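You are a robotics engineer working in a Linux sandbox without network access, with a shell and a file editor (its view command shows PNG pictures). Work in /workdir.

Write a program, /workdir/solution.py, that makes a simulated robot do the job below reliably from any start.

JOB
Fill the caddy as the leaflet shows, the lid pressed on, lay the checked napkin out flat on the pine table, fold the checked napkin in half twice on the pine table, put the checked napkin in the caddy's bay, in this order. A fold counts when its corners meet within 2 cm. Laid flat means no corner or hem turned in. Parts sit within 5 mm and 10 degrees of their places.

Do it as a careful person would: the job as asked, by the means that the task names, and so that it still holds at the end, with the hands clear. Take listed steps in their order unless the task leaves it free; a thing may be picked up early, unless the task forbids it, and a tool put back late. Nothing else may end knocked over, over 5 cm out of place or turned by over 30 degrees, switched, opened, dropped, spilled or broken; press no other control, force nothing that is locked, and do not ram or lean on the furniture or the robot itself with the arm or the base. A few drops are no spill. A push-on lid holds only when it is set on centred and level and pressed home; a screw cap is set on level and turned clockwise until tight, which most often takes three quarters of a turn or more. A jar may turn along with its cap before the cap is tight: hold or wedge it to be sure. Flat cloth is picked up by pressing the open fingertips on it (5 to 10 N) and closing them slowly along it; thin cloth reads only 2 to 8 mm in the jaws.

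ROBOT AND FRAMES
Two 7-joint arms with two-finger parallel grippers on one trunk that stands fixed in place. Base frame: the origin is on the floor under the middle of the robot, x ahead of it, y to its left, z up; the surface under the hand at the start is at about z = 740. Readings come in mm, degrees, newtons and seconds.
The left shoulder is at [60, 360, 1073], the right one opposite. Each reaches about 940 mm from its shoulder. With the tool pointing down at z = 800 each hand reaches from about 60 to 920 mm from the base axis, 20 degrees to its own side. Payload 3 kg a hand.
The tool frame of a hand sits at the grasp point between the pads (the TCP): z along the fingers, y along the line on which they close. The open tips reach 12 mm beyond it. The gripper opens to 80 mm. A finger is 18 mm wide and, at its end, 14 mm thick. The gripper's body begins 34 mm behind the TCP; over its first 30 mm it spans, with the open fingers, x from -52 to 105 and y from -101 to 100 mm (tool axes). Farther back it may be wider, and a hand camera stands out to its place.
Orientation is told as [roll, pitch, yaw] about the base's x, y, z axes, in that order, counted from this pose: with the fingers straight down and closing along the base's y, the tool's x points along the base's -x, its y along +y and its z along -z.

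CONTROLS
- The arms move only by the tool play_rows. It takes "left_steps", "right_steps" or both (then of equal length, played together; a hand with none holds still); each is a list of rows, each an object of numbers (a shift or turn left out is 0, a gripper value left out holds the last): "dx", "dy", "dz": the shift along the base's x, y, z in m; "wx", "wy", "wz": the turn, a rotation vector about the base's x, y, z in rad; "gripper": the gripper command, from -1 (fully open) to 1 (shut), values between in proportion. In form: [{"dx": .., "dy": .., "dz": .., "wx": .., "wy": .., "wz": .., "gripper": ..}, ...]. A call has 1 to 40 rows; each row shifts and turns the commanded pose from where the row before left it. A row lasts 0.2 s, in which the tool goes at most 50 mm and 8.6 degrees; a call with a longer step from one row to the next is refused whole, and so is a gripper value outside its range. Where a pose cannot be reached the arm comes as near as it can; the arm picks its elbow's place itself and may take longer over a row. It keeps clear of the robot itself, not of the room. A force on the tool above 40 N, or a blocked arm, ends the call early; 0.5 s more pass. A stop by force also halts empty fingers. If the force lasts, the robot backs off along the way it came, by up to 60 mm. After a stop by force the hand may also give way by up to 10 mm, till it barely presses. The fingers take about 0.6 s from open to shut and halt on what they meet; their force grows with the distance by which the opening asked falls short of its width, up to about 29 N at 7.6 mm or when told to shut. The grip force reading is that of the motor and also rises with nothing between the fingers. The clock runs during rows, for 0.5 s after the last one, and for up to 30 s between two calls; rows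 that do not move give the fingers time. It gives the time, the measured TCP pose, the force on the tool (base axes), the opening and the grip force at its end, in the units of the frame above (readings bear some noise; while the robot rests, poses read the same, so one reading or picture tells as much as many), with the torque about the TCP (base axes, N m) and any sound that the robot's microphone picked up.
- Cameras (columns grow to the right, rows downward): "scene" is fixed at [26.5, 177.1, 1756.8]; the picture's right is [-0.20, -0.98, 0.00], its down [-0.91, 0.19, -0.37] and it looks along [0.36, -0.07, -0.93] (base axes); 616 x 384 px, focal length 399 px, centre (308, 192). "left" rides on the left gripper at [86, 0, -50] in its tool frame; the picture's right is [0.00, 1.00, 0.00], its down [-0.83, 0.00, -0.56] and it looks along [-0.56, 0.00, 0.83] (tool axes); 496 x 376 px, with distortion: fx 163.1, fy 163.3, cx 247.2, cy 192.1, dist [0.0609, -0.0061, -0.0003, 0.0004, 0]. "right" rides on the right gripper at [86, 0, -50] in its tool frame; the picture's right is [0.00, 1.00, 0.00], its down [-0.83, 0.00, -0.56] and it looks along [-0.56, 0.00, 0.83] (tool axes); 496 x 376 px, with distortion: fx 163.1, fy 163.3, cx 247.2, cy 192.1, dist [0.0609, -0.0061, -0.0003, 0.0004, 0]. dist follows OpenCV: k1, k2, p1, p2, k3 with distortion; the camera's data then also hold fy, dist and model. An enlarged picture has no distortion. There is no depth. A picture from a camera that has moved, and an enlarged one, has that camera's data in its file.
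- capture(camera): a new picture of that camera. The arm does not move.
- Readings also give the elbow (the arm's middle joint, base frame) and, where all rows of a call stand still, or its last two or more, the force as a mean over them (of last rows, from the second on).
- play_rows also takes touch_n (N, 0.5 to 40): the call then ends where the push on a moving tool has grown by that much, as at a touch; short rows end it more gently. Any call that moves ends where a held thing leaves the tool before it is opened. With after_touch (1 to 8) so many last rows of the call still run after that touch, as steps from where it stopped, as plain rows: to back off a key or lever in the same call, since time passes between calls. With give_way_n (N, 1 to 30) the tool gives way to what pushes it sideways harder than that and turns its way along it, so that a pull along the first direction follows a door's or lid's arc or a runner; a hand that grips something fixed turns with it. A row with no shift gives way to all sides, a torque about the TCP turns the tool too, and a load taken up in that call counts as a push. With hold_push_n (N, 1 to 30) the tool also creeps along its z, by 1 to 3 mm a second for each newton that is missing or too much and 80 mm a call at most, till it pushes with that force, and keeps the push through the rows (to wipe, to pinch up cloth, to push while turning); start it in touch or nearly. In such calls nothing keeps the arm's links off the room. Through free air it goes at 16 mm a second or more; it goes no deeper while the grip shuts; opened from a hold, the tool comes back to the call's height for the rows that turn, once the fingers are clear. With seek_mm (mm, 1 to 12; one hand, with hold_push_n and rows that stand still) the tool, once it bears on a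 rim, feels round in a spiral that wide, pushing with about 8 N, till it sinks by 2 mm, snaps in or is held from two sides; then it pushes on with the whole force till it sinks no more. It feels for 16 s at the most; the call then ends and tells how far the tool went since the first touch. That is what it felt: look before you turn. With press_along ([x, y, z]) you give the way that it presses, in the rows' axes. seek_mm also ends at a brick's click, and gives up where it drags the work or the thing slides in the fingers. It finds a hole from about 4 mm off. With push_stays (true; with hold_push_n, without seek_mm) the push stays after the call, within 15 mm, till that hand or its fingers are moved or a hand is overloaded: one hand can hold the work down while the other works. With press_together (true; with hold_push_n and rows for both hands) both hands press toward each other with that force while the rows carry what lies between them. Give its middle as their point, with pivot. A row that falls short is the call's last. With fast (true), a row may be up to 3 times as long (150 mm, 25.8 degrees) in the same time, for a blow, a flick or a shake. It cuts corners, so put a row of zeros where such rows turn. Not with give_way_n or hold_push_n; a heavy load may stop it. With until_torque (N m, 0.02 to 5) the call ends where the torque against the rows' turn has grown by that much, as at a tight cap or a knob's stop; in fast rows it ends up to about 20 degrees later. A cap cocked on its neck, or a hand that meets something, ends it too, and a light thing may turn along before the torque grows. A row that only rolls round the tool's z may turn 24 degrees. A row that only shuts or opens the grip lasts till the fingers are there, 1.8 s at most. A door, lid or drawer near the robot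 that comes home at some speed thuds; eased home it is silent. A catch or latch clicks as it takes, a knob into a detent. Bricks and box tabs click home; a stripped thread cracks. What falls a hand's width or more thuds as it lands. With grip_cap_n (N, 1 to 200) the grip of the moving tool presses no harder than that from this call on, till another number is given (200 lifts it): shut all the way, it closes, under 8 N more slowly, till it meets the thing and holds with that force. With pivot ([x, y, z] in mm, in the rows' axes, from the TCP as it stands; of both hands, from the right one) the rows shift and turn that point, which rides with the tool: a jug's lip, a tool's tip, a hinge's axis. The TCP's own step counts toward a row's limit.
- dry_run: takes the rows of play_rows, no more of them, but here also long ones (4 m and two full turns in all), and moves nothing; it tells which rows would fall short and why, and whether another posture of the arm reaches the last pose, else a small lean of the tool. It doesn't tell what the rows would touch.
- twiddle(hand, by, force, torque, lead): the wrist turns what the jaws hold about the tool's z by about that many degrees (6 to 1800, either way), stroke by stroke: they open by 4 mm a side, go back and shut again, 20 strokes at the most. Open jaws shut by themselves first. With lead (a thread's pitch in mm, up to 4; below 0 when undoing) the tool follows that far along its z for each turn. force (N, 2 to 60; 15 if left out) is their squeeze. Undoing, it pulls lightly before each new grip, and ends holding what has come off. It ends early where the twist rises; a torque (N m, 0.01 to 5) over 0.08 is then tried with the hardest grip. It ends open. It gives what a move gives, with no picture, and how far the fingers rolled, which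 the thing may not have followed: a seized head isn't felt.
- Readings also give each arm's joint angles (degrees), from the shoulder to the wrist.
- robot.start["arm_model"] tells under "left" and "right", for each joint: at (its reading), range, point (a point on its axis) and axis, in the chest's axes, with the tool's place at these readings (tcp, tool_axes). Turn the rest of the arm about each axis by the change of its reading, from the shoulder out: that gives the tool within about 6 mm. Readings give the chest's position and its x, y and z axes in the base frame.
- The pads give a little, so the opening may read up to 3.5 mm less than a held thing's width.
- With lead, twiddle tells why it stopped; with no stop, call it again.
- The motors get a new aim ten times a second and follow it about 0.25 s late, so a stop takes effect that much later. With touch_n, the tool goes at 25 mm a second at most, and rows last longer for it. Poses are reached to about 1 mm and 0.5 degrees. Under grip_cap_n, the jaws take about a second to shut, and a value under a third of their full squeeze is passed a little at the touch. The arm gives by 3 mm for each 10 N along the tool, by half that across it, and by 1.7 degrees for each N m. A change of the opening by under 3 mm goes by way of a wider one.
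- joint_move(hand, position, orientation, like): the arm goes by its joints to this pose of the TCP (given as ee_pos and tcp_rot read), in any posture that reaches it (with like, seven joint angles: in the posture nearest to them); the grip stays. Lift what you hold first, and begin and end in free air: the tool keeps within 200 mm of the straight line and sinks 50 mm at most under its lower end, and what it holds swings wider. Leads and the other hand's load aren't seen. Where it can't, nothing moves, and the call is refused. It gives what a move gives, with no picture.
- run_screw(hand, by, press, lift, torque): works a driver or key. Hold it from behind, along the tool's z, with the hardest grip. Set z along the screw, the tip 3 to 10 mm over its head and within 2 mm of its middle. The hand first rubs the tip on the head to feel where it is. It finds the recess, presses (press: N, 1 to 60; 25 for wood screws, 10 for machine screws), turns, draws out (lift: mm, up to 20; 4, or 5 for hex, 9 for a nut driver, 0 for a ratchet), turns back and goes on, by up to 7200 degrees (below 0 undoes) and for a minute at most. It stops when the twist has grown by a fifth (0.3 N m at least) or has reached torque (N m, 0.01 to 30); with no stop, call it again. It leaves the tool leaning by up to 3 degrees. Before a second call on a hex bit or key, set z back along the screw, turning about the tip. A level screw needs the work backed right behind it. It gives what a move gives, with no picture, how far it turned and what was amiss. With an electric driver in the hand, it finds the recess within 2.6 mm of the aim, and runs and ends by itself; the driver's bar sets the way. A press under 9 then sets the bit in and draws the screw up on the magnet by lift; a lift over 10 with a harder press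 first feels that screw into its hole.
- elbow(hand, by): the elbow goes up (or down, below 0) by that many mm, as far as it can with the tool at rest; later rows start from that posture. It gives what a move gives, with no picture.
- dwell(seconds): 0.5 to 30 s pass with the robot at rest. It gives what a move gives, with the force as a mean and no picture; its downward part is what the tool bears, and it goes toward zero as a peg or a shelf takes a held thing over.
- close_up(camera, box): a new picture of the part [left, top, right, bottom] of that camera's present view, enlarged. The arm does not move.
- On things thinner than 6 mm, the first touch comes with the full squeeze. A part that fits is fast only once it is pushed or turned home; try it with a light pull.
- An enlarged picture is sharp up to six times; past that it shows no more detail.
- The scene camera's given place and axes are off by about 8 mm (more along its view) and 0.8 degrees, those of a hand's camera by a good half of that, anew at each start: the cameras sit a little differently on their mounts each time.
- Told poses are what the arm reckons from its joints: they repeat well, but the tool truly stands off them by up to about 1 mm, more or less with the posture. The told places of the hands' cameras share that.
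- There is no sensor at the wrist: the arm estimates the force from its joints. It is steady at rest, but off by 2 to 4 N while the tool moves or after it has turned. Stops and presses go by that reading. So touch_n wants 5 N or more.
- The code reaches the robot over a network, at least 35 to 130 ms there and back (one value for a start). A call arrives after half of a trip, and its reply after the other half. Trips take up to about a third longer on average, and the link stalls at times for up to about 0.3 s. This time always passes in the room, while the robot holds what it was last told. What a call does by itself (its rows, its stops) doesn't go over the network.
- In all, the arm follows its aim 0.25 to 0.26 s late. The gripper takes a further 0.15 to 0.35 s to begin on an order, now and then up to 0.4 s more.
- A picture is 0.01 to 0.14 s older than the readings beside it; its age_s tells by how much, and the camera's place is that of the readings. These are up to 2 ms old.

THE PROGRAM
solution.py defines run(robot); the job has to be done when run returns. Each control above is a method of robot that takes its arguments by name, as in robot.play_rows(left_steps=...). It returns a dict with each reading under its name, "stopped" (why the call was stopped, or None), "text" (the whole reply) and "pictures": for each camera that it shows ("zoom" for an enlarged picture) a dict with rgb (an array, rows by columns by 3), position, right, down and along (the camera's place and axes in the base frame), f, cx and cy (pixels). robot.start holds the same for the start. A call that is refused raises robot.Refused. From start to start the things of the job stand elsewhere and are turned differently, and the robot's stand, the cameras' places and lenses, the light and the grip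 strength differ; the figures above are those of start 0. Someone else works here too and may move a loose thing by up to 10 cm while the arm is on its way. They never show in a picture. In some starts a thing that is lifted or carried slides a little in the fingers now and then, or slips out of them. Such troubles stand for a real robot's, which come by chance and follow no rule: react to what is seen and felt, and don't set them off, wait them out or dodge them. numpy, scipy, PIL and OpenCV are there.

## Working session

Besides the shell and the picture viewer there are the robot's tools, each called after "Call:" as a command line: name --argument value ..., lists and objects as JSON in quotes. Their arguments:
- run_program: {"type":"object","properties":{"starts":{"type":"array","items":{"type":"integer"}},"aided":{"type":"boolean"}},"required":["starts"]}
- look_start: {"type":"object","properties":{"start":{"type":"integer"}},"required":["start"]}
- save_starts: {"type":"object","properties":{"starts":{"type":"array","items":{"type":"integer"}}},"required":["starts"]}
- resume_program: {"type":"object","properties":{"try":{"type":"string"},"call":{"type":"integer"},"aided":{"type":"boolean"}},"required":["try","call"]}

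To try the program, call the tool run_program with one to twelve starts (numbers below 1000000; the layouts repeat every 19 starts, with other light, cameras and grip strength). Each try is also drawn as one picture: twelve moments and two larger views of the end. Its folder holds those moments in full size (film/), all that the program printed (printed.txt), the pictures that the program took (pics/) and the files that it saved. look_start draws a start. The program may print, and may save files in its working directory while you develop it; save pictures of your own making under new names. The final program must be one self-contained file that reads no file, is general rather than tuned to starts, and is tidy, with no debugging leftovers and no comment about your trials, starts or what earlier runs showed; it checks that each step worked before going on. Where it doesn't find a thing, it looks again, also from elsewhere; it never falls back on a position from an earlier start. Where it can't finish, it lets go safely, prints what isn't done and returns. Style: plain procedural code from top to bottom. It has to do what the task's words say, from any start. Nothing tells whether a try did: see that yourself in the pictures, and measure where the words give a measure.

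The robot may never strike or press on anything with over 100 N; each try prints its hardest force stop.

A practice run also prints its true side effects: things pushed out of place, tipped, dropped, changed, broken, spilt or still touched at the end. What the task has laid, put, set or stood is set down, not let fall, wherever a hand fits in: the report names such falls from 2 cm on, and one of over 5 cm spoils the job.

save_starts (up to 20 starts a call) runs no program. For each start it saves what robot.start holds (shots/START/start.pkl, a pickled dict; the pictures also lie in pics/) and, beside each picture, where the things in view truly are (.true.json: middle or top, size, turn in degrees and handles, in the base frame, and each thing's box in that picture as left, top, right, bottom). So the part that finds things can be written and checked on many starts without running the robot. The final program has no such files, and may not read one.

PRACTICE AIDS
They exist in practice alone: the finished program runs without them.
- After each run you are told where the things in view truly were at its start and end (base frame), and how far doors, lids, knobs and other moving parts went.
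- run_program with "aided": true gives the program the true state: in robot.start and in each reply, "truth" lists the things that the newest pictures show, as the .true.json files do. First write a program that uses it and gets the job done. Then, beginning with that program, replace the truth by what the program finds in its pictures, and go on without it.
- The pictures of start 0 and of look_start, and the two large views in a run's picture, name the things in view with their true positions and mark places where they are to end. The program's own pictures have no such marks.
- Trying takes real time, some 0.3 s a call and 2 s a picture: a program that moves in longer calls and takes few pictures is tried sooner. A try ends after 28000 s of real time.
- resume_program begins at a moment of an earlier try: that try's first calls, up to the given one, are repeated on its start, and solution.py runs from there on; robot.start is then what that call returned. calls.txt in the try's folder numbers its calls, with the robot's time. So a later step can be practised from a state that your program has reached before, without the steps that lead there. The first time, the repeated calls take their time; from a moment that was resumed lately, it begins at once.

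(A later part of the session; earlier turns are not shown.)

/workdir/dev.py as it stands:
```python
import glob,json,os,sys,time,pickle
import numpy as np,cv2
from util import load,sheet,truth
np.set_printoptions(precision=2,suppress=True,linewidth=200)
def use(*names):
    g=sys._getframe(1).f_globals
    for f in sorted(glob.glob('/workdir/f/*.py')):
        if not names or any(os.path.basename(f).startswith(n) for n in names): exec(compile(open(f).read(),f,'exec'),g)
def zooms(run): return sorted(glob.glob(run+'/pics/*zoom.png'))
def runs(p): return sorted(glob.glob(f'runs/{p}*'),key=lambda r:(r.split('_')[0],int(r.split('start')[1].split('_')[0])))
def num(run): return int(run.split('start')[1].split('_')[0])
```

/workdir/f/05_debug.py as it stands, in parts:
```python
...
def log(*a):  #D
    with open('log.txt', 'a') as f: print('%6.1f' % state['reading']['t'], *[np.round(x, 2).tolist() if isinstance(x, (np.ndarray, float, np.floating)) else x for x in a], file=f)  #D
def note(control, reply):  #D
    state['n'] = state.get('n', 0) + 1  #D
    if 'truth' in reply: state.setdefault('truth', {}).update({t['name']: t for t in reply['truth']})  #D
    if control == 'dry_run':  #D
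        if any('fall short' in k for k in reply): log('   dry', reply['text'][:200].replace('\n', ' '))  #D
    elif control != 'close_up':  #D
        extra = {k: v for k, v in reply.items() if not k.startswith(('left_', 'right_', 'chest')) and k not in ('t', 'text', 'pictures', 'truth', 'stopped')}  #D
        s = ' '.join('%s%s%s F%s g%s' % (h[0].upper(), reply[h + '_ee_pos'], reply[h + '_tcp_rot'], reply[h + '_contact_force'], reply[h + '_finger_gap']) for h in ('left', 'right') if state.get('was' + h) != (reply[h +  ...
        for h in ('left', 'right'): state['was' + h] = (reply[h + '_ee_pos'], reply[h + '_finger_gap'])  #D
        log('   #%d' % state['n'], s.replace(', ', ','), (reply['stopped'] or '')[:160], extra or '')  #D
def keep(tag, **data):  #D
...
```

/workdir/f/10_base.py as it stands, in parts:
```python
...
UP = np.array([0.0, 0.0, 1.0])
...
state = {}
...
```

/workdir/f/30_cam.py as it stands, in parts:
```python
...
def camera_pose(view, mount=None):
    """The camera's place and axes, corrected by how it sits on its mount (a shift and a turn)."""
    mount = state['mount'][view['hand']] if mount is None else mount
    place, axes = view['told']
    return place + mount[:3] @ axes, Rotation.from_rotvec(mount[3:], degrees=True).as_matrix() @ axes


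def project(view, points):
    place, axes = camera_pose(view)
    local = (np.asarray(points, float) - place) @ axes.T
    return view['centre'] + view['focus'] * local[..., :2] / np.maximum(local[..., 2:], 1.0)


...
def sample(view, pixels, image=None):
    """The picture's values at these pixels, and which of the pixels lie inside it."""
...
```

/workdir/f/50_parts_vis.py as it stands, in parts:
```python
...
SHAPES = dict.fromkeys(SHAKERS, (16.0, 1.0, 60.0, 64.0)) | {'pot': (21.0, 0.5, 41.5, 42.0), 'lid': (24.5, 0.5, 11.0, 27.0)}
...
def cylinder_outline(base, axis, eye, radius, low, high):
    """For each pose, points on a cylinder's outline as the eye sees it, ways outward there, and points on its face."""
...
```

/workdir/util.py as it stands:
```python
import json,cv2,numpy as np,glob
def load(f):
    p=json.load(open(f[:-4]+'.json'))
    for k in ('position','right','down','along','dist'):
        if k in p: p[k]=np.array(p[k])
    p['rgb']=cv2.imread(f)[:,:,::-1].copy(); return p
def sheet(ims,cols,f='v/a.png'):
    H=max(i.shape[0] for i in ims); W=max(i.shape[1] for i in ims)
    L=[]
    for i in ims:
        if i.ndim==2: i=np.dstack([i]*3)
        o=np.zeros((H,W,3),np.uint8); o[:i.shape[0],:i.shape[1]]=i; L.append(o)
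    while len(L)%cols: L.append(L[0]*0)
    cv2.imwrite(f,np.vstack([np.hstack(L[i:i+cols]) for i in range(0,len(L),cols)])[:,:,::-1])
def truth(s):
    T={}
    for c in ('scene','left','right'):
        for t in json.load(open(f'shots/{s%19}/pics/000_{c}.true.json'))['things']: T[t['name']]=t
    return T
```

Call:
run_program --starts '[0,1,3,6,11,13,15,16]' --aided true

```text
start 0: the program ran to its end; ended at 177 s after 139 calls; force stops 0; side effects: none; picture: runs/010_start0/film.png
truly, at the start (base frame, mm): supper caddy middle [495.0, -41.0, 755.0], turned -90.0 degrees; chili shaker middle [261.0, 58.0, 772.0], turned -145.0 degrees; salt shaker middle [364.0, 163.0, 772.0], turned 178.0 degrees; pepper shaker middle [347.0, 3.0, 784.0], turned -169.0 degrees; butter pot middle [286.0, 191.0, 761.0], turned -9.0 degrees; butter pot lid middle [310.0, -243.0, 753.0], turned 76.0 degrees; checked napkin middle [447.0, 365.0, 754.0], its own corners [[479.0, 393.0, 741.0], [528.0, 325.0, 746.0], [481.0, 238.0, 741.0], [339.0, 461.0, 741.0]], 33% lying open; pine table top [645.0, 250.0, 740.0], turned 90.0 degrees; caddy's bay top [495.0, -5.0, 746.0], turned 90.0 degrees; shaker board middle [320.0, -35.0, 746.0], turned -90.0 degrees; caddy leaflet middle [846.0, 238.0, 873.0], turned -90.0 degrees
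truly, at the end (base frame, mm): supper caddy middle [495.0, -41.0, 755.0], turned -90.0 degrees; chili shaker middle [472.0, -152.0, 778.0], turned -175.0 degrees; salt shaker middle [574.0, -152.0, 778.0], turned 138.0 degrees; pepper shaker middle [523.0, -152.0, 778.0], turned 161.0 degrees; butter pot middle [421.0, -153.0, 767.0], turned -29.0 degrees; butter pot lid middle [421.0, -153.0, 795.0], turned 86.0 degrees; checked napkin middle [447.0, 365.0, 754.0], its own corners [[479.0, 393.0, 741.0], [528.0, 325.0, 746.0], [481.0, 238.0, 741.0], [339.0, 461.0, 741.0]], 33% lying open; pine table top [645.0, 250.0, 740.0], turned 90.0 degrees; caddy's bay top [495.0, -5.0, 746.0], turned 90.0 degrees; shaker board middle [320.0, -35.0, 746.0], turned -90.0 degrees

start 1: the program ran to its end; ended at 179 s after 139 calls; force stops 0; side effects: none; picture: runs/010_start1/film.png
truly, at the start (base frame, mm): supper caddy middle [545.0, -141.0, 755.0], turned -90.0 degrees; chili shaker middle [321.0, 58.0, 772.0], turned 103.0 degrees; salt shaker middle [382.0, -105.0, 784.0], turned 91.0 degrees; pepper shaker middle [314.0, -112.0, 772.0], turned -141.0 degrees; butter pot middle [313.0, -287.0, 766.0], turned 71.0 degrees; butter pot lid middle [403.0, -339.0, 753.0], turned -16.0 degrees; checked napkin middle [534.0, 210.0, 755.0], its own corners [[571.0, 241.0, 741.0], [617.0, 161.0, 756.0], [542.0, 89.0, 741.0], [450.0, 322.0, 741.0]], 33% lying open; pine table top [695.0, 150.0, 740.0], turned 90.0 degrees; caddy's bay top [545.0, -105.0, 746.0], turned 90.0 degrees; shaker board middle [369.0, -111.0, 746.0], turned -92.0 degrees; caddy leaflet middle [917.0, 127.0, 873.0], turned -91.0 degrees
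truly, at the end (base frame, mm): supper caddy middle [545.0, -141.0, 755.0], turned -90.0 degrees; chili shaker middle [521.0, -251.0, 778.0], turned 54.0 degrees; salt shaker middle [623.0, -252.0, 778.0], turned 61.0 degrees; pepper shaker middle [571.0, -251.0, 778.0], turned -172.0 degrees; butter pot middle [469.0, -251.0, 767.0], turned 180.0 degrees; butter pot lid middle [469.0, -251.0, 795.0], turned -5.0 degrees; checked napkin middle [534.0, 210.0, 755.0], its own corners [[571.0, 241.0, 741.0], [617.0, 161.0, 756.0], [542.0, 89.0, 741.0], [450.0, 322.0, 741.0]], 33% lying open; pine table top [695.0, 150.0, 740.0], turned 90.0 degrees; caddy's bay top [545.0, -105.0, 746.0], turned 90.0 degrees; shaker board middle [369.0, -111.0, 746.0], turned -92.0 degrees

start 3: the program ran to its end; ended at 272 s after 181 calls; force stops 2, the hardest at 40 N; side effects: caddy lid on the floor; picture: runs/010_start3/film.png
truly, at the start (base frame, mm): supper caddy middle [495.0, -141.0, 755.0], turned -90.0 degrees; chili shaker middle [322.0, 65.0, 772.0], turned -96.0 degrees; salt shaker middle [391.0, 62.0, 772.0], turned 69.0 degrees; pepper shaker middle [338.0, -220.0, 784.0], turned -128.0 degrees; butter pot middle [319.0, -25.0, 773.0], turned -136.0 degrees; butter pot lid middle [260.0, -232.0, 760.0], turned 118.0 degrees; checked napkin middle [430.0, 166.0, 754.0], its own corners [[460.0, 203.0, 741.0], [522.0, 127.0, 752.0], [435.0, 25.0, 743.0], [324.0, 224.0, 741.0]], 35% lying open; pine table top [645.0, 150.0, 740.0], turned 90.0 degrees; caddy's bay top [495.0, -105.0, 746.0], turned 90.0 degrees; caddy leaflet middle [890.0, 123.0, 873.0], turned -86.0 degrees; shaker board middle [320.0, -144.0, 746.0], turned -94.0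 degrees
truly, at the end (base frame, mm): supper caddy middle [484.0, -143.0, 755.0], turned -92.0 degrees; chili shaker middle [444.0, -246.0, 777.0], turned -111.0 degrees; salt shaker middle [571.0, -252.0, 777.0], turned 26.0 degrees; butter pot middle [392.0, -378.0, 761.0], turned 168.0 degrees; butter pot lid middle [190.0, -229.0, 13.0], turned 81.0 degrees; checked napkin middle [429.0, 165.0, 754.0], its own corners [[460.0, 203.0, 741.0], [522.0, 127.0, 752.0], [451.0, 16.0, 741.0], [324.0, 224.0, 741.0]], 37% lying open; pine table top [645.0, 150.0, 740.0], turned 90.0 degrees; caddy's bay top [486.0, -108.0, 746.0], turned 88.0 degrees; caddy leaflet middle [890.0, 123.0, 873.0], turned -86.0 degrees

start 6: the program ran to its end; ended at 218 s after 153 calls; force stops 0; side effects: none; picture: runs/010_start6/film.png
truly, at the start (base frame, mm): supper caddy middle [548.0, -150.0, 755.0], turned -93.0 degrees; chili shaker middle [305.0, 29.0, 772.0], turned -173.0 degrees; salt shaker middle [362.0, -202.0, 784.0], turned -150.0 degrees; pepper shaker middle [432.0, -343.0, 772.0], turned 155.0 degrees; butter pot middle [365.0, -359.0, 761.0], turned -88.0 degrees; butter pot lid middle [345.0, -131.0, 765.0], turned -79.0 degrees; checked napkin middle [552.0, 226.0, 757.0], its own corners [[584.0, 255.0, 741.0], [640.0, 205.0, 759.0], [558.0, 131.0, 741.0], [460.0, 323.0, 744.0]], 32% lying open; pine table top [695.0, 150.0, 740.0], turned 90.0 degrees; caddy's bay top [549.0, -114.0, 746.0], turned 87.0 degrees; shaker board middle [353.0, -150.0, 746.0], turned -92.0 degrees; caddy leaflet middle [899.0, 111.0, 873.0], turned -108.0 degrees
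truly, at the end (base frame, mm): supper caddy middle [549.0, -153.0, 755.0], turned -93.0 degrees; chili shaker middle [522.0, -262.0, 778.0], turned 136.0 degrees; salt shaker middle [624.0, -268.0, 778.0], turned 170.0 degrees; pepper shaker middle [432.0, -343.0, 772.0], turned 155.0 degrees; butter pot middle [467.0, -259.0, 767.0], turned 51.0 degrees; butter pot lid middle [467.0, -259.0, 795.0], turned -106.0 degrees; checked napkin middle [552.0, 226.0, 757.0], its own corners [[584.0, 255.0, 741.0], [640.0, 205.0, 759.0], [558.0, 131.0, 741.0], [460.0, 323.0, 744.0]], 32% lying open; pine table top [695.0, 150.0, 740.0], turned 90.0 degrees; caddy's bay top [551.0, -117.0, 746.0], turned 87.0 degrees; shaker board middle [353.0, -150.0, 746.0], turned -92.0 degrees

start 11: the program ran to its end; ended at 195 s after 146 calls; force stops 0; side effects: none; picture: runs/010_start11/film.png
truly, at the start (base frame, mm): supper caddy middle [539.0, -142.0, 755.0], turned -91.0 degrees; chili shaker middle [361.0, -102.0, 784.0], turned 6.0 degrees; salt shaker middle [423.0, 100.0, 772.0], turned 8.0 degrees; pepper shaker middle [346.0, 122.0, 772.0], turned -148.0 degrees; butter pot middle [311.0, -161.0, 766.0], turned 103.0 degrees; butter pot lid middle [350.0, -264.0, 762.0], turned -145.0 degrees; checked napkin middle [519.0, 258.0, 758.0], its own corners [[552.0, 281.0, 741.0], [615.0, 217.0, 769.0], [587.0, 200.0, 747.0], [391.0, 348.0, 746.0]], 28% lying open; pine table top [695.0, 200.0, 740.0], turned 90.0 degrees; caddy's bay top [540.0, -106.0, 746.0], turned 89.0 degrees; shaker board middle [369.0, -99.0, 746.0], turned -89.0 degrees
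truly, at the end (base frame, mm): supper caddy middle [539.0, -142.0, 755.0], turned -91.0 degrees; chili shaker middle [513.0, -252.0, 778.0], turned -24.0 degrees; salt shaker middle [423.0, 100.0, 772.0], turned 8.0 degrees; pepper shaker middle [565.0, -253.0, 778.0], turned 162.0 degrees; butter pot middle [460.0, -250.0, 767.0], turned -162.0 degrees; butter pot lid middle [460.0, -250.0, 795.0], turned -166.0 degrees; checked napkin middle [519.0, 258.0, 758.0], its own corners [[552.0, 281.0, 741.0], [615.0, 217.0, 769.0], [587.0, 200.0, 747.0], [391.0, 348.0, 746.0]], 28% lying open; pine table top [695.0, 200.0, 740.0], turned 90.0 degrees; caddy's bay top [539.0, -106.0, 746.0], turned 89.0 degrees; shaker board middle [369.0, -99.0, 746.0], turned -89.0 degrees

start 13: the program ran to its end; ended at 184 s after 139 calls; force stops 0; side effects: none; picture: runs/010_start13/film.png
truly, at the start (base frame, mm): supper caddy middle [495.0, 9.0, 755.0], turned -90.0 degrees; chili shaker middle [433.0, 187.0, 772.0], turned 98.0 degrees; salt shaker middle [323.0, 86.0, 784.0], turned -177.0 degrees; pepper shaker middle [363.0, 211.0, 772.0], turned 119.0 degrees; butter pot middle [305.0, -19.0, 773.0], turned -62.0 degrees; butter pot lid middle [277.0, -109.0, 765.0], turned 144.0 degrees; checked napkin middle [402.0, 389.0, 757.0], its own corners [[442.0, 426.0, 741.0], [490.0, 354.0, 761.0], [413.0, 296.0, 741.0], [307.0, 490.0, 741.0]], 33% lying open; pine table top [645.0, 300.0, 740.0], turned 90.0 degrees; caddy's bay top [495.0, 45.0, 746.0], turned 90.0 degrees; shaker board middle [314.0, -15.0, 746.0], turned -92.0 degrees; caddy leaflet middle [824.0, 240.0, 873.0], turned -74.0 degrees
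truly, at the end (base frame, mm): supper caddy middle [497.0, 8.0, 755.0], turned -90.0 degrees; chili shaker middle [475.0, -104.0, 778.0], turned 48.0 degrees; salt shaker middle [578.0, -103.0, 778.0], turned 153.0 degrees; pepper shaker middle [525.0, -103.0, 778.0], turned 109.0 degrees; butter pot middle [420.0, -102.0, 767.0], turned -56.0 degrees; butter pot lid middle [420.0, -102.0, 795.0], turned 137.0 degrees; checked napkin middle [402.0, 389.0, 757.0], its own corners [[442.0, 426.0, 741.0], [490.0, 354.0, 761.0], [413.0, 296.0, 741.0], [307.0, 490.0, 741.0]], 33% lying open; pine table top [645.0, 300.0, 740.0], turned 90.0 degrees; caddy's bay top [497.0, 44.0, 746.0], turned 90.0 degrees; shaker board middle [314.0, -15.0, 746.0], turned -92.0 degrees

start 15: the program ran to its end; ended at 170 s after 139 calls; force stops 0; side effects: none; picture: runs/010_start15/film.png
truly, at the start (base frame, mm): supper caddy middle [595.0, -71.0, 755.0], turned 178.0 degrees; chili shaker middle [335.0, -74.0, 784.0], turned 99.0 degrees; salt shaker middle [389.0, -326.0, 772.0], turned -140.0 degrees; pepper shaker middle [323.0, -349.0, 772.0], turned -43.0 degrees; butter pot middle [373.0, 68.0, 761.0], turned 71.0 degrees; butter pot lid middle [525.0, -266.0, 753.0], turned -44.0 degrees; checked napkin middle [488.0, 237.0, 755.0], its own corners [[529.0, 264.0, 741.0], [577.0, 213.0, 757.0], [498.0, 108.0, 741.0], [393.0, 334.0, 741.0]], 34% lying open; pine table top [695.0, 150.0, 740.0], turned 90.0 degrees; caddy's bay top [631.0, -72.0, 746.0], turned -2.0 degrees; shaker board middle [370.0, -135.0, 746.0], turned -90.0 degrees; caddy leaflet middle [910.0, 131.0, 873.0], turned -80.0 degrees
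truly, at the end (base frame, mm): supper caddy middle [595.0, -71.0, 755.0], turned 178.0 degrees; chili shaker middle [485.0, -44.0, 778.0], turned 98.0 degrees; salt shaker middle [482.0, -147.0, 778.0], turned -120.0 degrees; pepper shaker middle [483.0, -96.0, 778.0], turned 7.0 degrees; butter pot middle [485.0, 7.0, 767.0], turned 50.0 degrees; butter pot lid middle [485.0, 7.0, 795.0], turned -13.0 degrees; checked napkin middle [488.0, 237.0, 755.0], its own corners [[529.0, 264.0, 741.0], [577.0, 213.0, 757.0], [498.0, 108.0, 741.0], [393.0, 334.0, 741.0]], 34% lying open; pine table top [695.0, 150.0, 740.0], turned 90.0 degrees; caddy's bay top [631.0, -72.0, 746.0], turned -2.0 degrees; shaker board middle [370.0, -135.0, 746.0], turned -90.0 degrees

start 16: the program ran to its end; ended at 162 s after 139 calls; force stops 0; side effects: none; picture: runs/010_start16/film.png
truly, at the start (base frame, mm): supper caddy middle [545.0, -191.0, 755.0], turned -90.0 degrees; chili shaker middle [306.0, -211.0, 772.0], turned 152.0 degrees; salt shaker middle [320.0, 28.0, 772.0], turned -42.0 degrees; pepper shaker middle [382.0, 26.0, 772.0], turned 122.0 degrees; butter pot middle [386.0, -259.0, 773.0], turned 13.0 degrees; butter pot lid middle [372.0, -355.0, 765.0], turned -41.0 degrees; checked napkin middle [554.0, 180.0, 757.0], its own corners [[591.0, 217.0, 741.0], [641.0, 147.0, 762.0], [576.0, 68.0, 741.0], [459.0, 285.0, 741.0]], 32% lying open; pine table top [695.0, 100.0, 740.0], turned 90.0 degrees; caddy's bay top [545.0, -155.0, 746.0], turned 90.0 degrees; shaker board middle [362.0, -197.0, 746.0], turned -89.0 degrees; caddy leaflet middle [897.0, 65.0, 873.0], turned -86.0 degrees
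truly, at the end (base frame, mm): supper caddy middle [545.0, -191.0, 755.0], turned -90.0 degrees; chili shaker middle [522.0, -302.0, 778.0], turned 132.0 degrees; salt shaker middle [623.0, -302.0, 778.0], turned -82.0 degrees; pepper shaker middle [573.0, -302.0, 778.0], turned 82.0 degrees; butter pot middle [468.0, -301.0, 767.0], turned 40.0 degrees; butter pot lid middle [468.0, -301.0, 795.0], turned -33.0 degrees; checked napkin middle [554.0, 180.0, 757.0], its own corners [[591.0, 217.0, 741.0], [641.0, 147.0, 762.0], [576.0, 68.0, 741.0], [459.0, 285.0, 741.0]], 32% lying open; pine table top [695.0, 100.0, 740.0], turned 90.0 degrees; caddy's bay top [545.0, -155.0, 746.0], turned 90.0 degrees; shaker board middle [362.0, -197.0, 746.0], turned -89.0 degrees
```

```bash
cd /workdir; sed -n '1,48p' runs/010_start0/log.txt | cut -c1-200; echo ...; tail -22 runs/010_start0/log.txt | cut -c1-330
```

```text
   1.2    #1 L[399.5,519.8,1029.9][-0.1,-0.1,10.2] F[0.3,-0.9,-0.4] g80.2 R[552.7,35.3,1044.8][0.0,0.0,0.0] F[-0.9,-0.2,0.1] g80.2  {"left joints allow a turn about the tool's z of": [240.0, -180.0]}
   2.8    #2 L[400.1,519.4,1029.9][0.1,-0.1,10.1] F[0.3,-0.7,-0.2] g80.2 R[523.7,-109.8,1023.3][-0.1,19.9,0.0] F[-1.3,-2.4,-0.5] g80.2  {"right joints allow a turn about the tool's z of": [100.0, -230
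   2.8 spot caddy [496.0, -35.9, 90.0] 0.6200000047683716
   5.5    #4 L[399.8,519.8,1029.9][0.1,-0.1,10.1] F[-0.9,0.1,0.2] g80.2 R[486.6,-141.3,920.7][0.2,0.1,-29.2] F[0.7,-2.1,0.4] g80.2  {"right joints allow a turn about the tool's z of": [60.0, -260.0]}
   7.9    #6 L[399.7,519.8,1029.9][0.1,-0.1,10.1] F[-0.8,0.1,-2.5] g80.2 R[525.9,-125.0,859.6][-0.1,13.2,36.2] F[-2.3,-2.8,-1.6] g80.2  {"right joints allow a turn about the tool's z of": [130.0, -240
  10.8    #8 L[399.9,519.7,1029.9][0.1,-0.1,10.1] F[-1.4,-0.3,-0.5] g80.2 R[497.3,-149.7,902.2][-0.1,-0.1,121.4] F[-3.3,-0.9,-1.2] g80.2  {"right joints allow a turn about the tool's z of": [210.0, -1
  10.8 calibrated right [495.87, -41.54, 89.77] 0.95 [-2.75, -2.41, 5.83, 0.17, 0.43, 0.1]
  15.5    #10 L[399.8,519.8,1029.9][0.1,-0.1,10.1] F[0.5,-0.6,-1.9] g80.2 R[410.7,-230.9,1010.0][0.0,14.7,-0.2] F[-0.9,0.7,1.2] g80.2  {"right joints allow a turn about the tool's z of": [110.0, -230.
  17.5    #13 L[399.6,520.3,1029.9][0.1,-0.1,10.1] F[-1.5,0.4,-1.3] g80.2 R[410.1,-41.3,1009.4][0.1,15.2,0.0] F[-2.4,-0.7,-0.4] g80.2  {"right joints allow a turn about the tool's z of": [80.0, -240.0
  19.5    #16 L[399.5,519.8,1030.2][0.2,-0.1,10.1] F[-1.2,-0.2,-2.6] g80.2 R[410.3,148.7,1008.8][-0.2,15.2,-0.2] F[-2.7,-1.3,0.2] g80.2  {"right joints allow a turn about the tool's z of": [70.0, -290
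  19.5 survey salt [367.53, 165.81, 739.11] [-0.07, -0.07, 1.0] 0.86
  19.5 survey pepper [348.94, 2.82, 753.81] [-0.01, -0.02, 1.0] 0.69
  19.5 survey chili [262.64, 56.73, 741.47] [-0.02, 0.02, 1.0] 0.85
  19.5 survey pot [287.64, 189.46, 741.38] [-0.01, 0.02, 1.0] 0.97
  19.5 survey lid [309.44, -242.12, 743.54] [0.02, -0.07, 1.0] 0.92
  29.0    #19 L[399.7,520.0,1029.9][0.1,-0.1,10.1] F[-0.2,-0.3,-1.1] g80.2 R[342.0,155.5,914.7][0.2,-8.4,19.9] F[-1.2,-0.7,-2.0] g80.2  {"right joints allow a turn about the tool's z of": [60.0, -290.
  31.8    #21 L[399.6,520.0,1030.0][0.1,-0.1,10.1] F[-0.4,-0.9,-1.4] g80.2 R[370.4,138.0,913.2][-0.2,-7.8,99.8] F[-2.0,-2.0,-1.9] g80.2  {"right joints allow a turn about the tool's z of": [160.0, -20
  31.8 inspect salt [364.88, 162.83, 740.09] [-0.01, -0.0, 1.0] 0.77
  34.3    #24 L[399.5,520.2,1030.0][0.1,-0.1,10.1] F[0.5,-2.2,-1.3] g80.2 R[363.9,162.1,835.4][0.3,-0.1,59.9] F[-1.7,1.7,-1.5] g80.2  {"right joints allow a turn about the tool's z of": [150.0, -250.0
  34.3 final salt [364.53, 162.93, 740.28] [0.0, 0.0, 1.0] 0.78 lean 0
  36.5    #26 L[399.7,519.9,1030.0][0.1,-0.1,10.1] F[1.0,-1.1,-1.4] g80.2 R[364.9,163.1,815.5][-0.3,-0.1,60.0] F[-1.5,0.1,-1.7] g54.0  {"right joints allow a turn about the tool's z of": [150.0, -250.
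  38.2    #27 L[399.7,520.0,1030.0][0.1,-0.1,10.1] F[0.2,-1.0,-1.6] g80.2 R[364.1,163.3,790.9][0.2,0.2,59.9] F[-0.2,1.1,0.1] g54.0  {"right joints allow a turn about the tool's z of": [150.0, -250.0]}
  39.6    #28 R[364.1,163.3,790.9][0.2,0.2,60.0] F[-0.1,0.7,0.2] g31.5  {"right joints allow a turn about the tool's z of": [150.0, -250.0]}
  41.0    #30 L[399.8,520.0,1029.9][0.1,-0.1,10.1] F[-0.1,-1.6,-1.9] g80.2 R[364.7,162.9,831.8][0.2,0.2,59.9] F[0.3,-1.4,0.8] g31.5  {"right joints allow a turn about the tool's z of": [150.0, -250.0]
  44.2    #31 L[399.7,520.0,1030.0][0.1,-0.1,10.1] F[0.2,-0.6,-1.5] g80.2 R[573.9,-153.2,831.1][0.2,0.1,20.0] F[0.3,-1.6,0.9] g31.5  {"right joints allow a turn about the tool's z of": [160.0, -250.0]
  44.2 recheck [0.22, 0.26, 0.0] 0.56
  45.4    #34 L[399.6,520.0,1030.0][0.1,-0.1,10.1] F[-0.8,-0.8,-2.2] g80.2 R[574.4,-151.6,819.4][-0.2,-0.4,20.1] F[0.5,-1.2,0.5] g31.5  {"right joints allow a turn about the tool's z of": [160.0, -250
  46.2    #35 L[399.7,520.0,1029.9][0.1,-0.1,10.1] F[-0.4,-1.2,-2.5] g80.2 R[574.2,-151.6,817.3][0.1,0.1,20.1] F[0.5,-0.7,0.1] g31.5  {"right joints allow a turn about the tool's z of": [160.0, -250.0
  46.2 aim [574.34, -151.93, 796.61]
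  48.0    #36 L[399.7,520.0,1030.0][0.1,-0.1,10.1] F[0.2,-1.4,0.1] g80.2 R[574.6,-152.2,796.9][0.1,0.1,20.1] F[-0.2,-0.7,0.7] g31.5 stopped in row 1 (right hand): the force on the tool changed by as m
  48.0 seated salt [0.26, -0.27, 0.29]
  49.5    #37 R[574.6,-152.1,796.9][-0.3,0.3,20.1] F[-0.2,-1.3,1.2] g42.6  {"right joints allow a turn about the tool's z of": [160.0, -250.0]}
  50.8    #38 L[399.8,520.0,1029.9][0.1,-0.1,10.1] F[0.1,-2.8,-0.7] g80.2 R[574.1,-152.0,846.1][-0.3,0.3,20.1] F[-0.4,0.1,-0.7] g42.6  {"right joints allow a turn about the tool's z of": [150.0, -250.
  52.4    #39 L[399.9,519.9,1030.0][0.1,-0.1,10.1] F[-0.8,-2.7,-1.3] g80.2 R[551.3,-144.4,921.7][0.5,-8.0,-18.6] F[-0.5,-1.3,-0.1] g80.2  {"right joints allow a turn about the tool's z of": [70.0, -29
  55.2    #41 L[399.7,520.1,1029.9][0.1,-0.1,10.1] F[0.5,-2.3,-0.7] g80.2 R[563.4,-175.1,920.6][-0.2,-8.1,62.5] F[-0.5,-0.2,-1.3] g80.2  {"right joints allow a turn about the tool's z of": [170.0, -20
  55.2 inspect salt [578.64, -147.5, 747.9] [-0.07, -0.09, 0.99] 0.56
  55.2    seat [574.65, -152.6, 746.0]
  57.5    #43 L[399.6,520.1,1029.9][0.1,-0.1,10.1] F[0.3,-0.6,-0.8] g80.2 R[349.0,-22.2,928.1][-0.2,-7.9,91.3] F[0.5,-0.4,-1.5] g80.2  {"right joints allow a turn about the tool's z of": [200.0, -150.
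  60.4    #45 L[399.8,520.0,1029.9][0.1,-0.1,10.1] F[-0.8,-1.0,-1.9] g80.2 R[324.4,-2.7,928.0][0.0,-7.9,11.3] F[-1.1,-1.1,0.8] g80.2  {"right joints allow a turn about the tool's z of": [120.0, -250.0
  60.4 inspect pepper [347.55, 2.91, 753.0] [-0.0, -0.01, 1.0] 0.67
  63.0    #48 L[399.6,520.1,1030.0][0.1,-0.1,10.1] F[-0.2,-1.6,-0.8] g80.2 R[347.2,3.3,849.3][0.0,0.1,50.2] F[-1.2,-1.2,0.5] g80.2  {"right joints allow a turn about the tool's z of": [110.0, -260.0]}
  63.0 final pepper [347.6, 2.63, 752.66] [0.0, 0.0, 1.0] 0.69 lean 0
  65.0    #50 R[347.4,2.6,827.7][0.3,-0.3,50.1] F[-0.5,0.0,1.5] g54.0  {"right joints allow a turn about the tool's z of": [110.0, -260.0]}
  66.7    #51 L[399.7,520.0,1030.0][0.1,-0.1,10.1] F[0.7,-2.5,-1.2] g80.2 R[347.7,2.6,801.7][0.0,0.2,50.1] F[-0.5,-0.1,-1.0] g54.0  {"right joints allow a turn about the tool's z of": [160.0, -260.0]}
  68.6    #52 R[347.3,2.4,801.8][-0.3,0.0,50.1] F[-0.5,-0.3,-2.1] g31.5  {"right joints allow a turn about the tool's z of": [160.0, -260.0]}
  70.1    #54 L[399.8,519.9,1030.0][0.1,-0.1,10.1] F[0.0,-1.8,-1.8] g80.2 R[347.7,2.2,873.0][-0.3,0.1,50.1] F[0.9,-1.0,-3.8] g31.5  {"right joints allow a turn about the tool's z of": [110.0, -260.0]}
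  72.4    #55 L[399.6,520.2,1029.9][0.1,-0.1,10.1] F[0.4,-1.8,-1.2] g80.2 R[523.7,-152.4,872.0][0.1,-0.2,19.8] F[-0.5,0.3,-2.7] g31.5  {"right joints allow a turn about the tool's z of": [110.0, -260.
  72.4 recheck [0.28, -0.04, -0.05] 0.75
...
 155.9    #123 L[399.8,520.0,1029.8][0.1,-0.1,10.1] F[-0.1,-1.7,-1.9] g80.2 R[311.1,-243.2,764.9][-0.1,10.3,20.2] F[-1.1,-1.4,0.4] g34.6  {"right joints allow a turn about the tool's z of": [160.0, -260.0]}
 157.3    #124 L[399.7,520.0,1029.9][0.1,-0.1,10.1] F[0.4,-2.5,-1.7] g80.2 R[311.0,-243.1,766.1][-0.2,10.2,20.1] F[-2.8,-1.1,6.3] g14.4  {"right joints allow a turn about the tool's z of": [160.0, -260.0]}
 159.4    #126 L[400.1,519.8,1029.8][0.1,-0.1,10.1] F[-0.4,-1.1,-1.2] g80.2 R[311.3,-243.4,846.9][-0.1,10.4,20.3] F[-0.5,-0.9,-1.4] g14.4  {"right joints allow a turn about the tool's z of": [160.0, -210.0]}
 161.2    #127 L[399.6,519.8,1030.0][0.2,-0.1,10.1] F[0.5,-0.4,-1.7] g80.2 R[419.3,-152.6,847.7][-0.1,10.1,29.9] F[-2.2,-1.3,-1.4] g14.4  {"right joints allow a turn about the tool's z of": [160.0, -200.0]}
 161.2 recheck [0.02, -0.54, -0.02] 0.81
 162.7    #130 L[399.8,520.1,1029.8][0.1,-0.1,10.1] F[-0.2,-1.8,-0.7] g80.2 R[420.3,-152.6,821.3][0.3,9.9,30.0] F[-1.2,1.0,-1.6] g14.4  {"right joints allow a turn about the tool's z of": [160.0, -200.0]}
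 163.5    #131 L[399.8,519.9,1029.9][0.1,-0.1,10.1] F[-0.4,-0.9,-1.4] g80.2 R[419.9,-153.7,820.5][-0.4,9.9,29.9] F[-2.0,1.2,-1.0] g14.4  {"right joints allow a turn about the tool's z of": [160.0, -200.0]}
 163.5 aim [420.08, -152.86, 807.51]
 164.8    #132 L[399.7,519.8,1029.9][0.1,-0.1,10.1] F[-0.6,-2.3,-2.0] g80.2 R[420.3,-152.6,813.8][-0.1,9.9,29.9] F[-0.9,-1.2,0.3] g14.4 stopped in row 1 (right hand): the force on the tool changed by as much as was asked; the commanded pose now lies on the row's line, as far along as the tool go {"right joints allow a turn about
 170.1    #133 L[399.8,520.1,1029.9][0.1,-0.1,10.1] F[0.6,-0.2,-1.4] g80.2 R[422.5,-151.8,807.2][-0.2,10.5,29.8] F[-1.3,-0.8,2.0] g14.4 stopped in row 5 (right hand): it sank and bears again, or is held from two sides; the commanded pose is now the measured one {"right joints allow a turn about the tool's z of": [160.0, -200.0],
 170.1 right tool went since the first touch: [1.8, 0.3, -6.4]
chest position: [-0.2, 0.3, 1073.1]
chest axes: [[1.0, 0.0, 0.0], [0.0, 1.0, -0.0001], [0.0, 0.0001, 1.0]]
heard: snap
stopped in row 5 (right hand): it sank and bears again, or is held from two sides; the commanded pose is now the measured one
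 170.1 seated lid [2.42, 1.06, -0.31]
 171.5    #134 L[399.8,519.9,1029.9][0.1,-0.1,10.1] F[0.8,-0.3,-1.5] g80.2 R[422.5,-151.9,807.2][-0.2,10.5,29.8] F[0.2,-1.8,-1.1] g22.4  {"right joints allow a turn about the tool's z of": [160.0, -200.0]}
 172.7    #135 L[399.8,519.9,1029.8][0.1,-0.1,10.1] F[0.6,-0.4,-0.8] g80.2 R[430.6,-147.2,855.5][-0.2,10.4,29.8] F[-0.5,-3.5,-1.5] g22.4  {"right joints allow a turn about the tool's z of": [160.0, -200.0]}
 174.5    #136 L[399.9,520.0,1029.8][0.1,0.0,10.1] F[1.2,-0.7,-0.8] g80.2 R[395.0,-148.2,937.4][0.2,-8.1,-10.1] F[1.0,-0.9,-1.3] g79.4  {"right joints allow a turn about the tool's z of": [120.0, -260.0]}
 177.3    #138 L[399.7,520.0,1029.8][0.1,-0.1,10.1] F[1.1,-1.4,-1.0] g80.2 R[411.1,-178.0,935.5][-0.2,-7.9,70.1] F[0.3,-0.9,-2.6] g79.4  {"right joints allow a turn about the tool's z of": [210.0, -150.0]}
 177.3 inspect lid [421.36, -153.11, 779.68] [-0.01, 0.02, 1.0] 0.82
 177.3    seat [419.58, -153.26, 780.0]
```

```bash
cd /workdir && for s in 3 6 11; do echo == $s; grep -v '#' runs/010_start$s/log.txt | grep -v -e ' aim' -e '   seat' -e recheck -e '^[a-z]' -e ' dry' | cut -c1-130 | sed 's/, /,/g' | head -$([ $s = 3 ] && echo 50 || echo 22); done
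```

```text
== 3
   4.3 spot caddy [500.0,-138.8,90.0] 0.6600000262260437
  12.2 calibrated right [495.42,-140.43,90.46] 0.93 [-4.91,-5.18,-1.43,0.22,-0.23,-0.04]
  20.6 survey salt [402.63,65.93,756.1] [-0.3,-0.1,0.95] 0.6
  20.6 survey pepper [181.55,-170.7,758.98] [0.08,-0.98,0.17] 0.63
  20.6 survey chili [320.81,67.03,742.12] [0.03,-0.04,1.0] 0.8
  20.6 survey pot [320.11,-29.39,756.01] [-0.03,0.11,0.99] 0.88
  20.6 survey lid [266.62,-232.96,746.94] [-0.34,0.06,0.94] 0.88
  33.4 inspect salt [401.85,64.61,749.31] [-0.28,-0.09,0.96] 0.53
  40.9 survey salt [402.78,65.66,756.02] [-0.29,-0.09,0.95] 0.61
  40.9 survey pepper [181.95,-232.03,759.01] [-0.03,1.0,-0.08] 0.63
  40.9 survey chili [320.96,66.39,742.46] [0.04,-0.03,1.0] 0.8
  40.9 survey pot [320.27,-29.62,755.97] [-0.03,0.12,0.99] 0.89
  40.9 survey lid [266.89,-233.17,747.41] [-0.33,0.06,0.94] 0.88
  55.1 inspect salt [400.74,66.23,749.5] [-0.27,-0.11,0.96] 0.55
  57.8 final salt [404.03,68.05,746.57] [-0.28,-0.13,0.95] 0.49 lean 10
  87.4 .7,123.6,-20.7,42.1,13.7]
  87.4 seated salt [-1.94,0.89,10.79]
  96.4 inspect salt [543.5,-256.07,765.01] [0.9,0.2,0.4] 0.76
 101.1 inspect pepper [158.87,-228.46,778.54] [0.04,0.75,-0.66] 0.49
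 107.4 survey pepper [181.62,-230.45,760.47] [-0.06,0.99,-0.12] 0.65
 107.4 survey chili [319.94,65.49,743.23] [0.05,-0.02,1.0] 0.77
 107.4 survey pot [319.19,-29.54,755.77] [-0.01,0.08,1.0] 0.89
 107.4 survey lid [265.97,-233.32,747.54] [-0.32,0.08,0.94] 0.87
 117.7 inspect pepper [181.03,-253.37,777.48] [-0.0,1.0,0.01] 0.09
 124.5 survey pepper [471.26,202.35,733.85] [0.29,0.92,0.25] 0.41
 124.5 survey chili [449.08,99.14,744.59] [0.87,0.45,0.21] 0.39
 124.5 survey pot [628.38,-452.15,726.46] [-0.97,0.14,0.18] 0.32
 124.5 survey lid [671.63,-445.2,744.95] [-0.03,-0.67,0.74] 0.33
 135.4 survey pepper [177.55,-170.55,752.18] [0.11,-0.97,0.22] 0.62
 135.4 survey chili [320.44,65.87,742.03] [0.04,-0.03,1.0] 0.77
 135.4 survey pot [319.53,-29.73,755.14] [-0.02,0.09,1.0] 0.88
 135.4 survey lid [265.57,-233.36,745.89] [-0.34,0.04,0.94] 0.86
 148.2 inspect chili [323.03,65.96,741.04] [-0.01,-0.01,1.0] 0.74
 150.5 final chili [322.65,65.84,741.33] [0.0,0.0,1.0] 0.73 lean 0
 180.1 ,9.6,150.5,-7.4,17.1,9.8]
 180.1 seated chili [-0.14,1.07,17.53]
 187.0 inspect chili [471.55,-239.15,726.93] [-0.33,-0.05,0.94] 0.32
 191.7 inspect pot [319.99,-24.47,752.76] [-0.0,-0.01,1.0] 0.98
 194.1 final pot [319.89,-24.62,753.04] [0.0,0.0,1.0] 0.98 lean 0
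 223.7 [160.9,-335.9,1383.0]
 223.7 seated pot [3.96,1.95,48.24]
 230.9 inspect pot [401.77,-251.45,756.62] [0.33,0.09,0.94] 0.12
 235.0 inspect lid [264.96,-233.17,749.11] [-0.39,0.09,0.92] 0.96
 237.1 final lid [265.07,-232.78,747.67] [-0.33,0.1,0.94] 0.96 lean 40
 249.4 survey pepper [339.62,-220.06,754.02] [-0.0,-0.01,1.0] 0.59
 249.4 survey lid [265.47,-233.51,746.35] [-0.32,0.05,0.94] 0.87
 257.1 inspect lid [265.57,-232.98,748.59] [-0.42,0.08,0.9] 0.95
 259.0 final lid [265.77,-232.92,747.55] [-0.4,0.1,0.91] 0.96 lean 40
 271.6 survey pepper [462.88,130.81,718.48] [0.16,-0.46,0.87] 0.4
 271.6 survey lid [678.42,-446.37,728.37] [0.11,0.28,0.95] 0.3
== 6
   3.5 spot caddy [548.0,-155.8,87.0] 0.5899999737739563
  11.7 calibrated right [549.92,-150.36,86.83] 0.92 [2.44,1.47,6.36,-0.3,-0.24,-0.01]
  19.9 survey salt [365.35,-203.8,752.4] [-0.03,0.04,1.0] 0.65
  19.9 survey pepper [573.44,224.83,771.33] [0.84,-0.51,-0.19] 0.41
  19.9 survey chili [307.71,28.66,742.47] [-0.03,0.01,1.0] 0.83
  19.9 survey pot [365.96,-357.5,741.41] [0.01,-0.05,1.0] 0.87
  19.9 survey lid [347.94,-129.94,753.26] [-0.19,0.01,0.98] 0.91
  32.2 inspect salt [364.21,-202.18,752.58] [0.0,-0.0,1.0] 0.62
  34.3 final salt [364.18,-202.15,752.76] [0.0,0.0,1.0] 0.66 lean 0
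  46.0 seated salt [0.53,-0.72,1.36]
  52.8 inspect salt [622.97,-267.46,747.77] [0.02,0.01,1.0] 0.43
  58.3 survey pepper [555.93,208.27,783.79] [0.92,0.11,-0.37] 0.45
  58.3 survey chili [307.78,28.69,742.67] [-0.02,0.02,1.0] 0.82
  58.3 survey pot [366.17,-357.23,742.72] [0.01,-0.04,1.0] 0.86
  58.3 survey lid [347.62,-129.56,752.98] [-0.01,-0.1,1.0] 0.9
  68.7 survey pepper [574.7,225.4,770.39] [0.83,-0.53,-0.14] 0.45
  68.7 survey chili [307.96,28.11,742.98] [-0.02,0.02,1.0] 0.82
  68.7 survey pot [365.95,-356.79,742.41] [0.01,-0.06,1.0] 0.85
  68.7 survey lid [347.6,-129.5,752.95] [-0.04,-0.09,1.0] 0.91
  79.7 survey pepper [620.61,208.01,781.5] [-0.01,-0.63,0.78] 0.38
  79.7 survey chili [613.32,194.26,750.98] [0.15,-0.17,0.97] 0.37
  79.7 survey pot [673.92,-412.56,766.57] [-0.99,0.11,0.1] 0.34
== 11
   3.2 spot caddy [536.0,-143.4,90.0] 0.6499999761581421
  11.4 calibrated right [539.14,-140.66,89.05] 0.95 [2.78,2.53,-3.61,0.02,0.12,0.07]
  19.1 survey salt [428.48,112.51,737.84] [-0.09,-0.19,0.98] 0.5
  19.1 survey pepper [345.41,125.71,740.15] [0.01,-0.06,1.0] 0.66
  19.1 survey chili [360.84,-101.05,753.28] [0.0,-0.02,1.0] 0.78
  19.1 survey pot [319.16,-159.84,745.37] [-0.38,0.01,0.93] 0.77
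  19.1 survey lid [351.36,-257.68,749.6] [-0.03,-0.38,0.93] 0.83
  32.5 survey salt [428.34,112.55,737.79] [-0.09,-0.19,0.98] 0.5
  32.5 survey pepper [345.42,125.58,741.24] [0.01,-0.06,1.0] 0.65
  32.5 survey chili [361.03,-101.23,752.84] [-0.0,-0.02,1.0] 0.79
  32.5 survey pot [319.3,-160.08,745.75] [-0.37,0.01,0.93] 0.77
  32.5 survey lid [351.31,-257.6,749.33] [-0.02,-0.39,0.92] 0.81
  46.0 inspect salt [422.85,101.64,740.82] [-0.01,-0.02,1.0] 0.38
  54.0 survey salt [546.04,209.19,746.23] [0.17,-0.43,0.89] 0.28
  54.0 survey pepper [548.4,206.72,744.47] [0.14,-0.39,0.91] 0.34
  54.0 survey chili [545.48,170.85,741.45] [-0.07,0.02,1.0] 0.28
  54.0 survey pot [814.78,232.44,759.27] [0.35,-0.1,0.93] 0.3
  54.0 survey lid [529.22,-625.77,744.58] [-0.01,-0.63,0.78] 0.16
  65.6 survey salt [428.69,113.57,740.67] [-0.1,-0.21,0.97] 0.47
  65.6 survey pepper [345.27,126.02,741.28] [0.02,-0.08,1.0] 0.65
  65.6 survey chili [360.77,-101.21,753.4] [0.0,-0.02,1.0] 0.78
  65.6 survey pot [318.79,-160.17,745.71] [-0.35,0.01,0.94] 0.78
```

```bash
cd /workdir && cat >> dev.py <<'EOF'
def kept(run,tag): return sorted(glob.glob(f'{run}/k*_{tag}.pkl'))
def restore(f,state):
    d=pickle.load(open(f,'rb')); state.clear(); state.update(d['state'])
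    for v in d.get('views',[])+state.get('survey',[]): v['colour']=np.log(cv2.GaussianBlur(v['rgb'].astype(np.float32),(0,0),0.7)+8)
    return d
N={'salt':'salt shaker','pepper':'pepper shaker','chili':'chili shaker','pot':'butter pot','lid':'butter pot lid'}
EOF
python3 - <<'EOF'
s=open('/workdir/f/05_debug.py').read()
s=s.replace("not k.startswith(('left_', 'right_', 'chest'))","not k.startswith(('left_', 'right_', 'chest')) and 'joints allow' not in k")
s=s.replace("if state.get('was' + h) != (reply[h + '_ee_pos'], reply[h + '_finger_gap']))","if np.abs(np.subtract(state.get('was' + h, 0), reply[h + '_ee_pos'] + [reply[h + '_finger_gap']])).max() > 0.9)")
s=s.replace("= (reply[h + '_ee_pos'], reply[h + '_finger_gap'])","= reply[h + '_ee_pos'] + [reply[h + '_finger_gap']]")
s=s.replace("(reply['stopped'] or '')[:160]","(reply['stopped'] or '').split(';')[0].replace('stopped in ', '').replace('the force on the tool', 'force')[:110]")
s=s.replace("np.round(x, 2).tolist() if","str(np.round(np.array(x, float), 2).tolist()).replace(' ', '') if")
open('/workdir/f/05_debug.py','w').write(s)
EOF
cat > t7.py <<'EOF'
from dev import *
use('10','30','40','50')
def draw(v,name,b,a,S=240,W=110):
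    p=b+a*SHAPES[name][3]/2; u=project(v,p); pl,ax=camera_pose(v); k=v['focus']/((p-pl)@ax[2]); z=S/(W*k)
    im=cv2.warpAffine(v['rgb'],np.array([[z,0,S/2-(u[0]-.5)*z-.5],[0,z,S/2-(u[1]-.5)*z-.5]]),(S,S),flags=cv2.INTER_CUBIC)
    for q in project(v,cylinder_outline(b[None],a[None],pl,*SHAPES[name][:3])[0].reshape(-1,3)): cv2.circle(im,tuple(np.clip((q-u)*z+S/2,-9,999).astype(int).tolist()),1,(0,255,0),-1)
    return im
if __name__=='__main__':
  ims=[]
  for s,n in ((3,'salt'),(3,'pepper'),(6,'pepper'),(11,'salt'),(6,'salt')):
    run=f'runs/010_start{s}'; b=np.array(truth(s)[N[n]]['centre'])-[0,0,32]
    d=restore(kept(run,'survey')[0],state); L=[draw(v,n,b,UP) for v in d['views'] if sample(v,project(v,b[None,None]))[1].all()][:4]
    for f in kept(run,'insp')[:2]:
        d=restore(f,state)
        if d['name']==n: L+=[draw(v,n,d['base'],d['axis']) for v in d['views']]
    ims+=(L+[L[0]*0]*8)[:8]
  sheet(ims,8)
EOF
python3 t7.py; grep -A22 'final lid' runs/010_start3/log.txt | sed 's/L\[[^R]*R/R/; s/{"right joints.*//' | cut -c1-190 | head -12
```

```text
 237.1 final lid [265.07, -232.78, 747.67] [-0.33, 0.1, 0.94] 0.96 lean 40
 238.8    #149 R[262.5,-222.8,795.7][-13.3,19.4,13.3] F[-0.8,0.6,0.3] g34.6  
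 240.2    #150 R[260.7,-226.3,786.2][-13.4,19.1,13.4] F[-0.8,-1.2,-0.4] g34.6 stopped in row 1 (right hand): the force on the tool changed by as much as was asked; the commanded pose now lie
 241.2    #151 R[260.7,-226.2,786.4][-13.4,19.2,13.4] F[-0.8,-0.7,0.3] g34.6  
 242.5    #152 R[276.0,-207.7,841.6][-13.2,19.5,13.5] F[-0.6,-1.8,-1.2] g34.6  
 245.2    #153 R[409.7,-331.9,1009.4][-0.2,15.2,-0.2] F[-1.8,0.5,-0.4] g80.0  
 247.7    #156 R[411.1,-144.6,1009.0][0.1,15.0,0.2] F[-0.3,1.1,-1.0] g80.0  
 249.4    #159 R[409.3,47.6,1009.6][-0.2,15.0,0.1] F[0.1,-0.5,-0.1] g80.0  
 249.4 survey pepper [339.62, -220.06, 754.02] [-0.0, -0.01, 1.0] 0.59
 249.4 survey lid [265.47, -233.51, 746.35] [-0.32, 0.05, 0.94] 0.87
 255.4    #162 R[229.1,-223.6,879.8][0.0,12.2,6.7] F[-0.6,0.1,-2.3] g80.0  {'right hand out of reach, approached as far as the arm can': 'row 9 (row 9: joint 2, 4 at its end (1 is at the sho
 257.1    #164 R[241.2,-250.4,876.5][0.3,12.2,42.7] F[-0.2,-1.7,0.4] g80.0  {'right hand out of reach, approached as far as the arm can': 'row 5 (row 5: joint 2, 4 at its end (1 is at the sh
```

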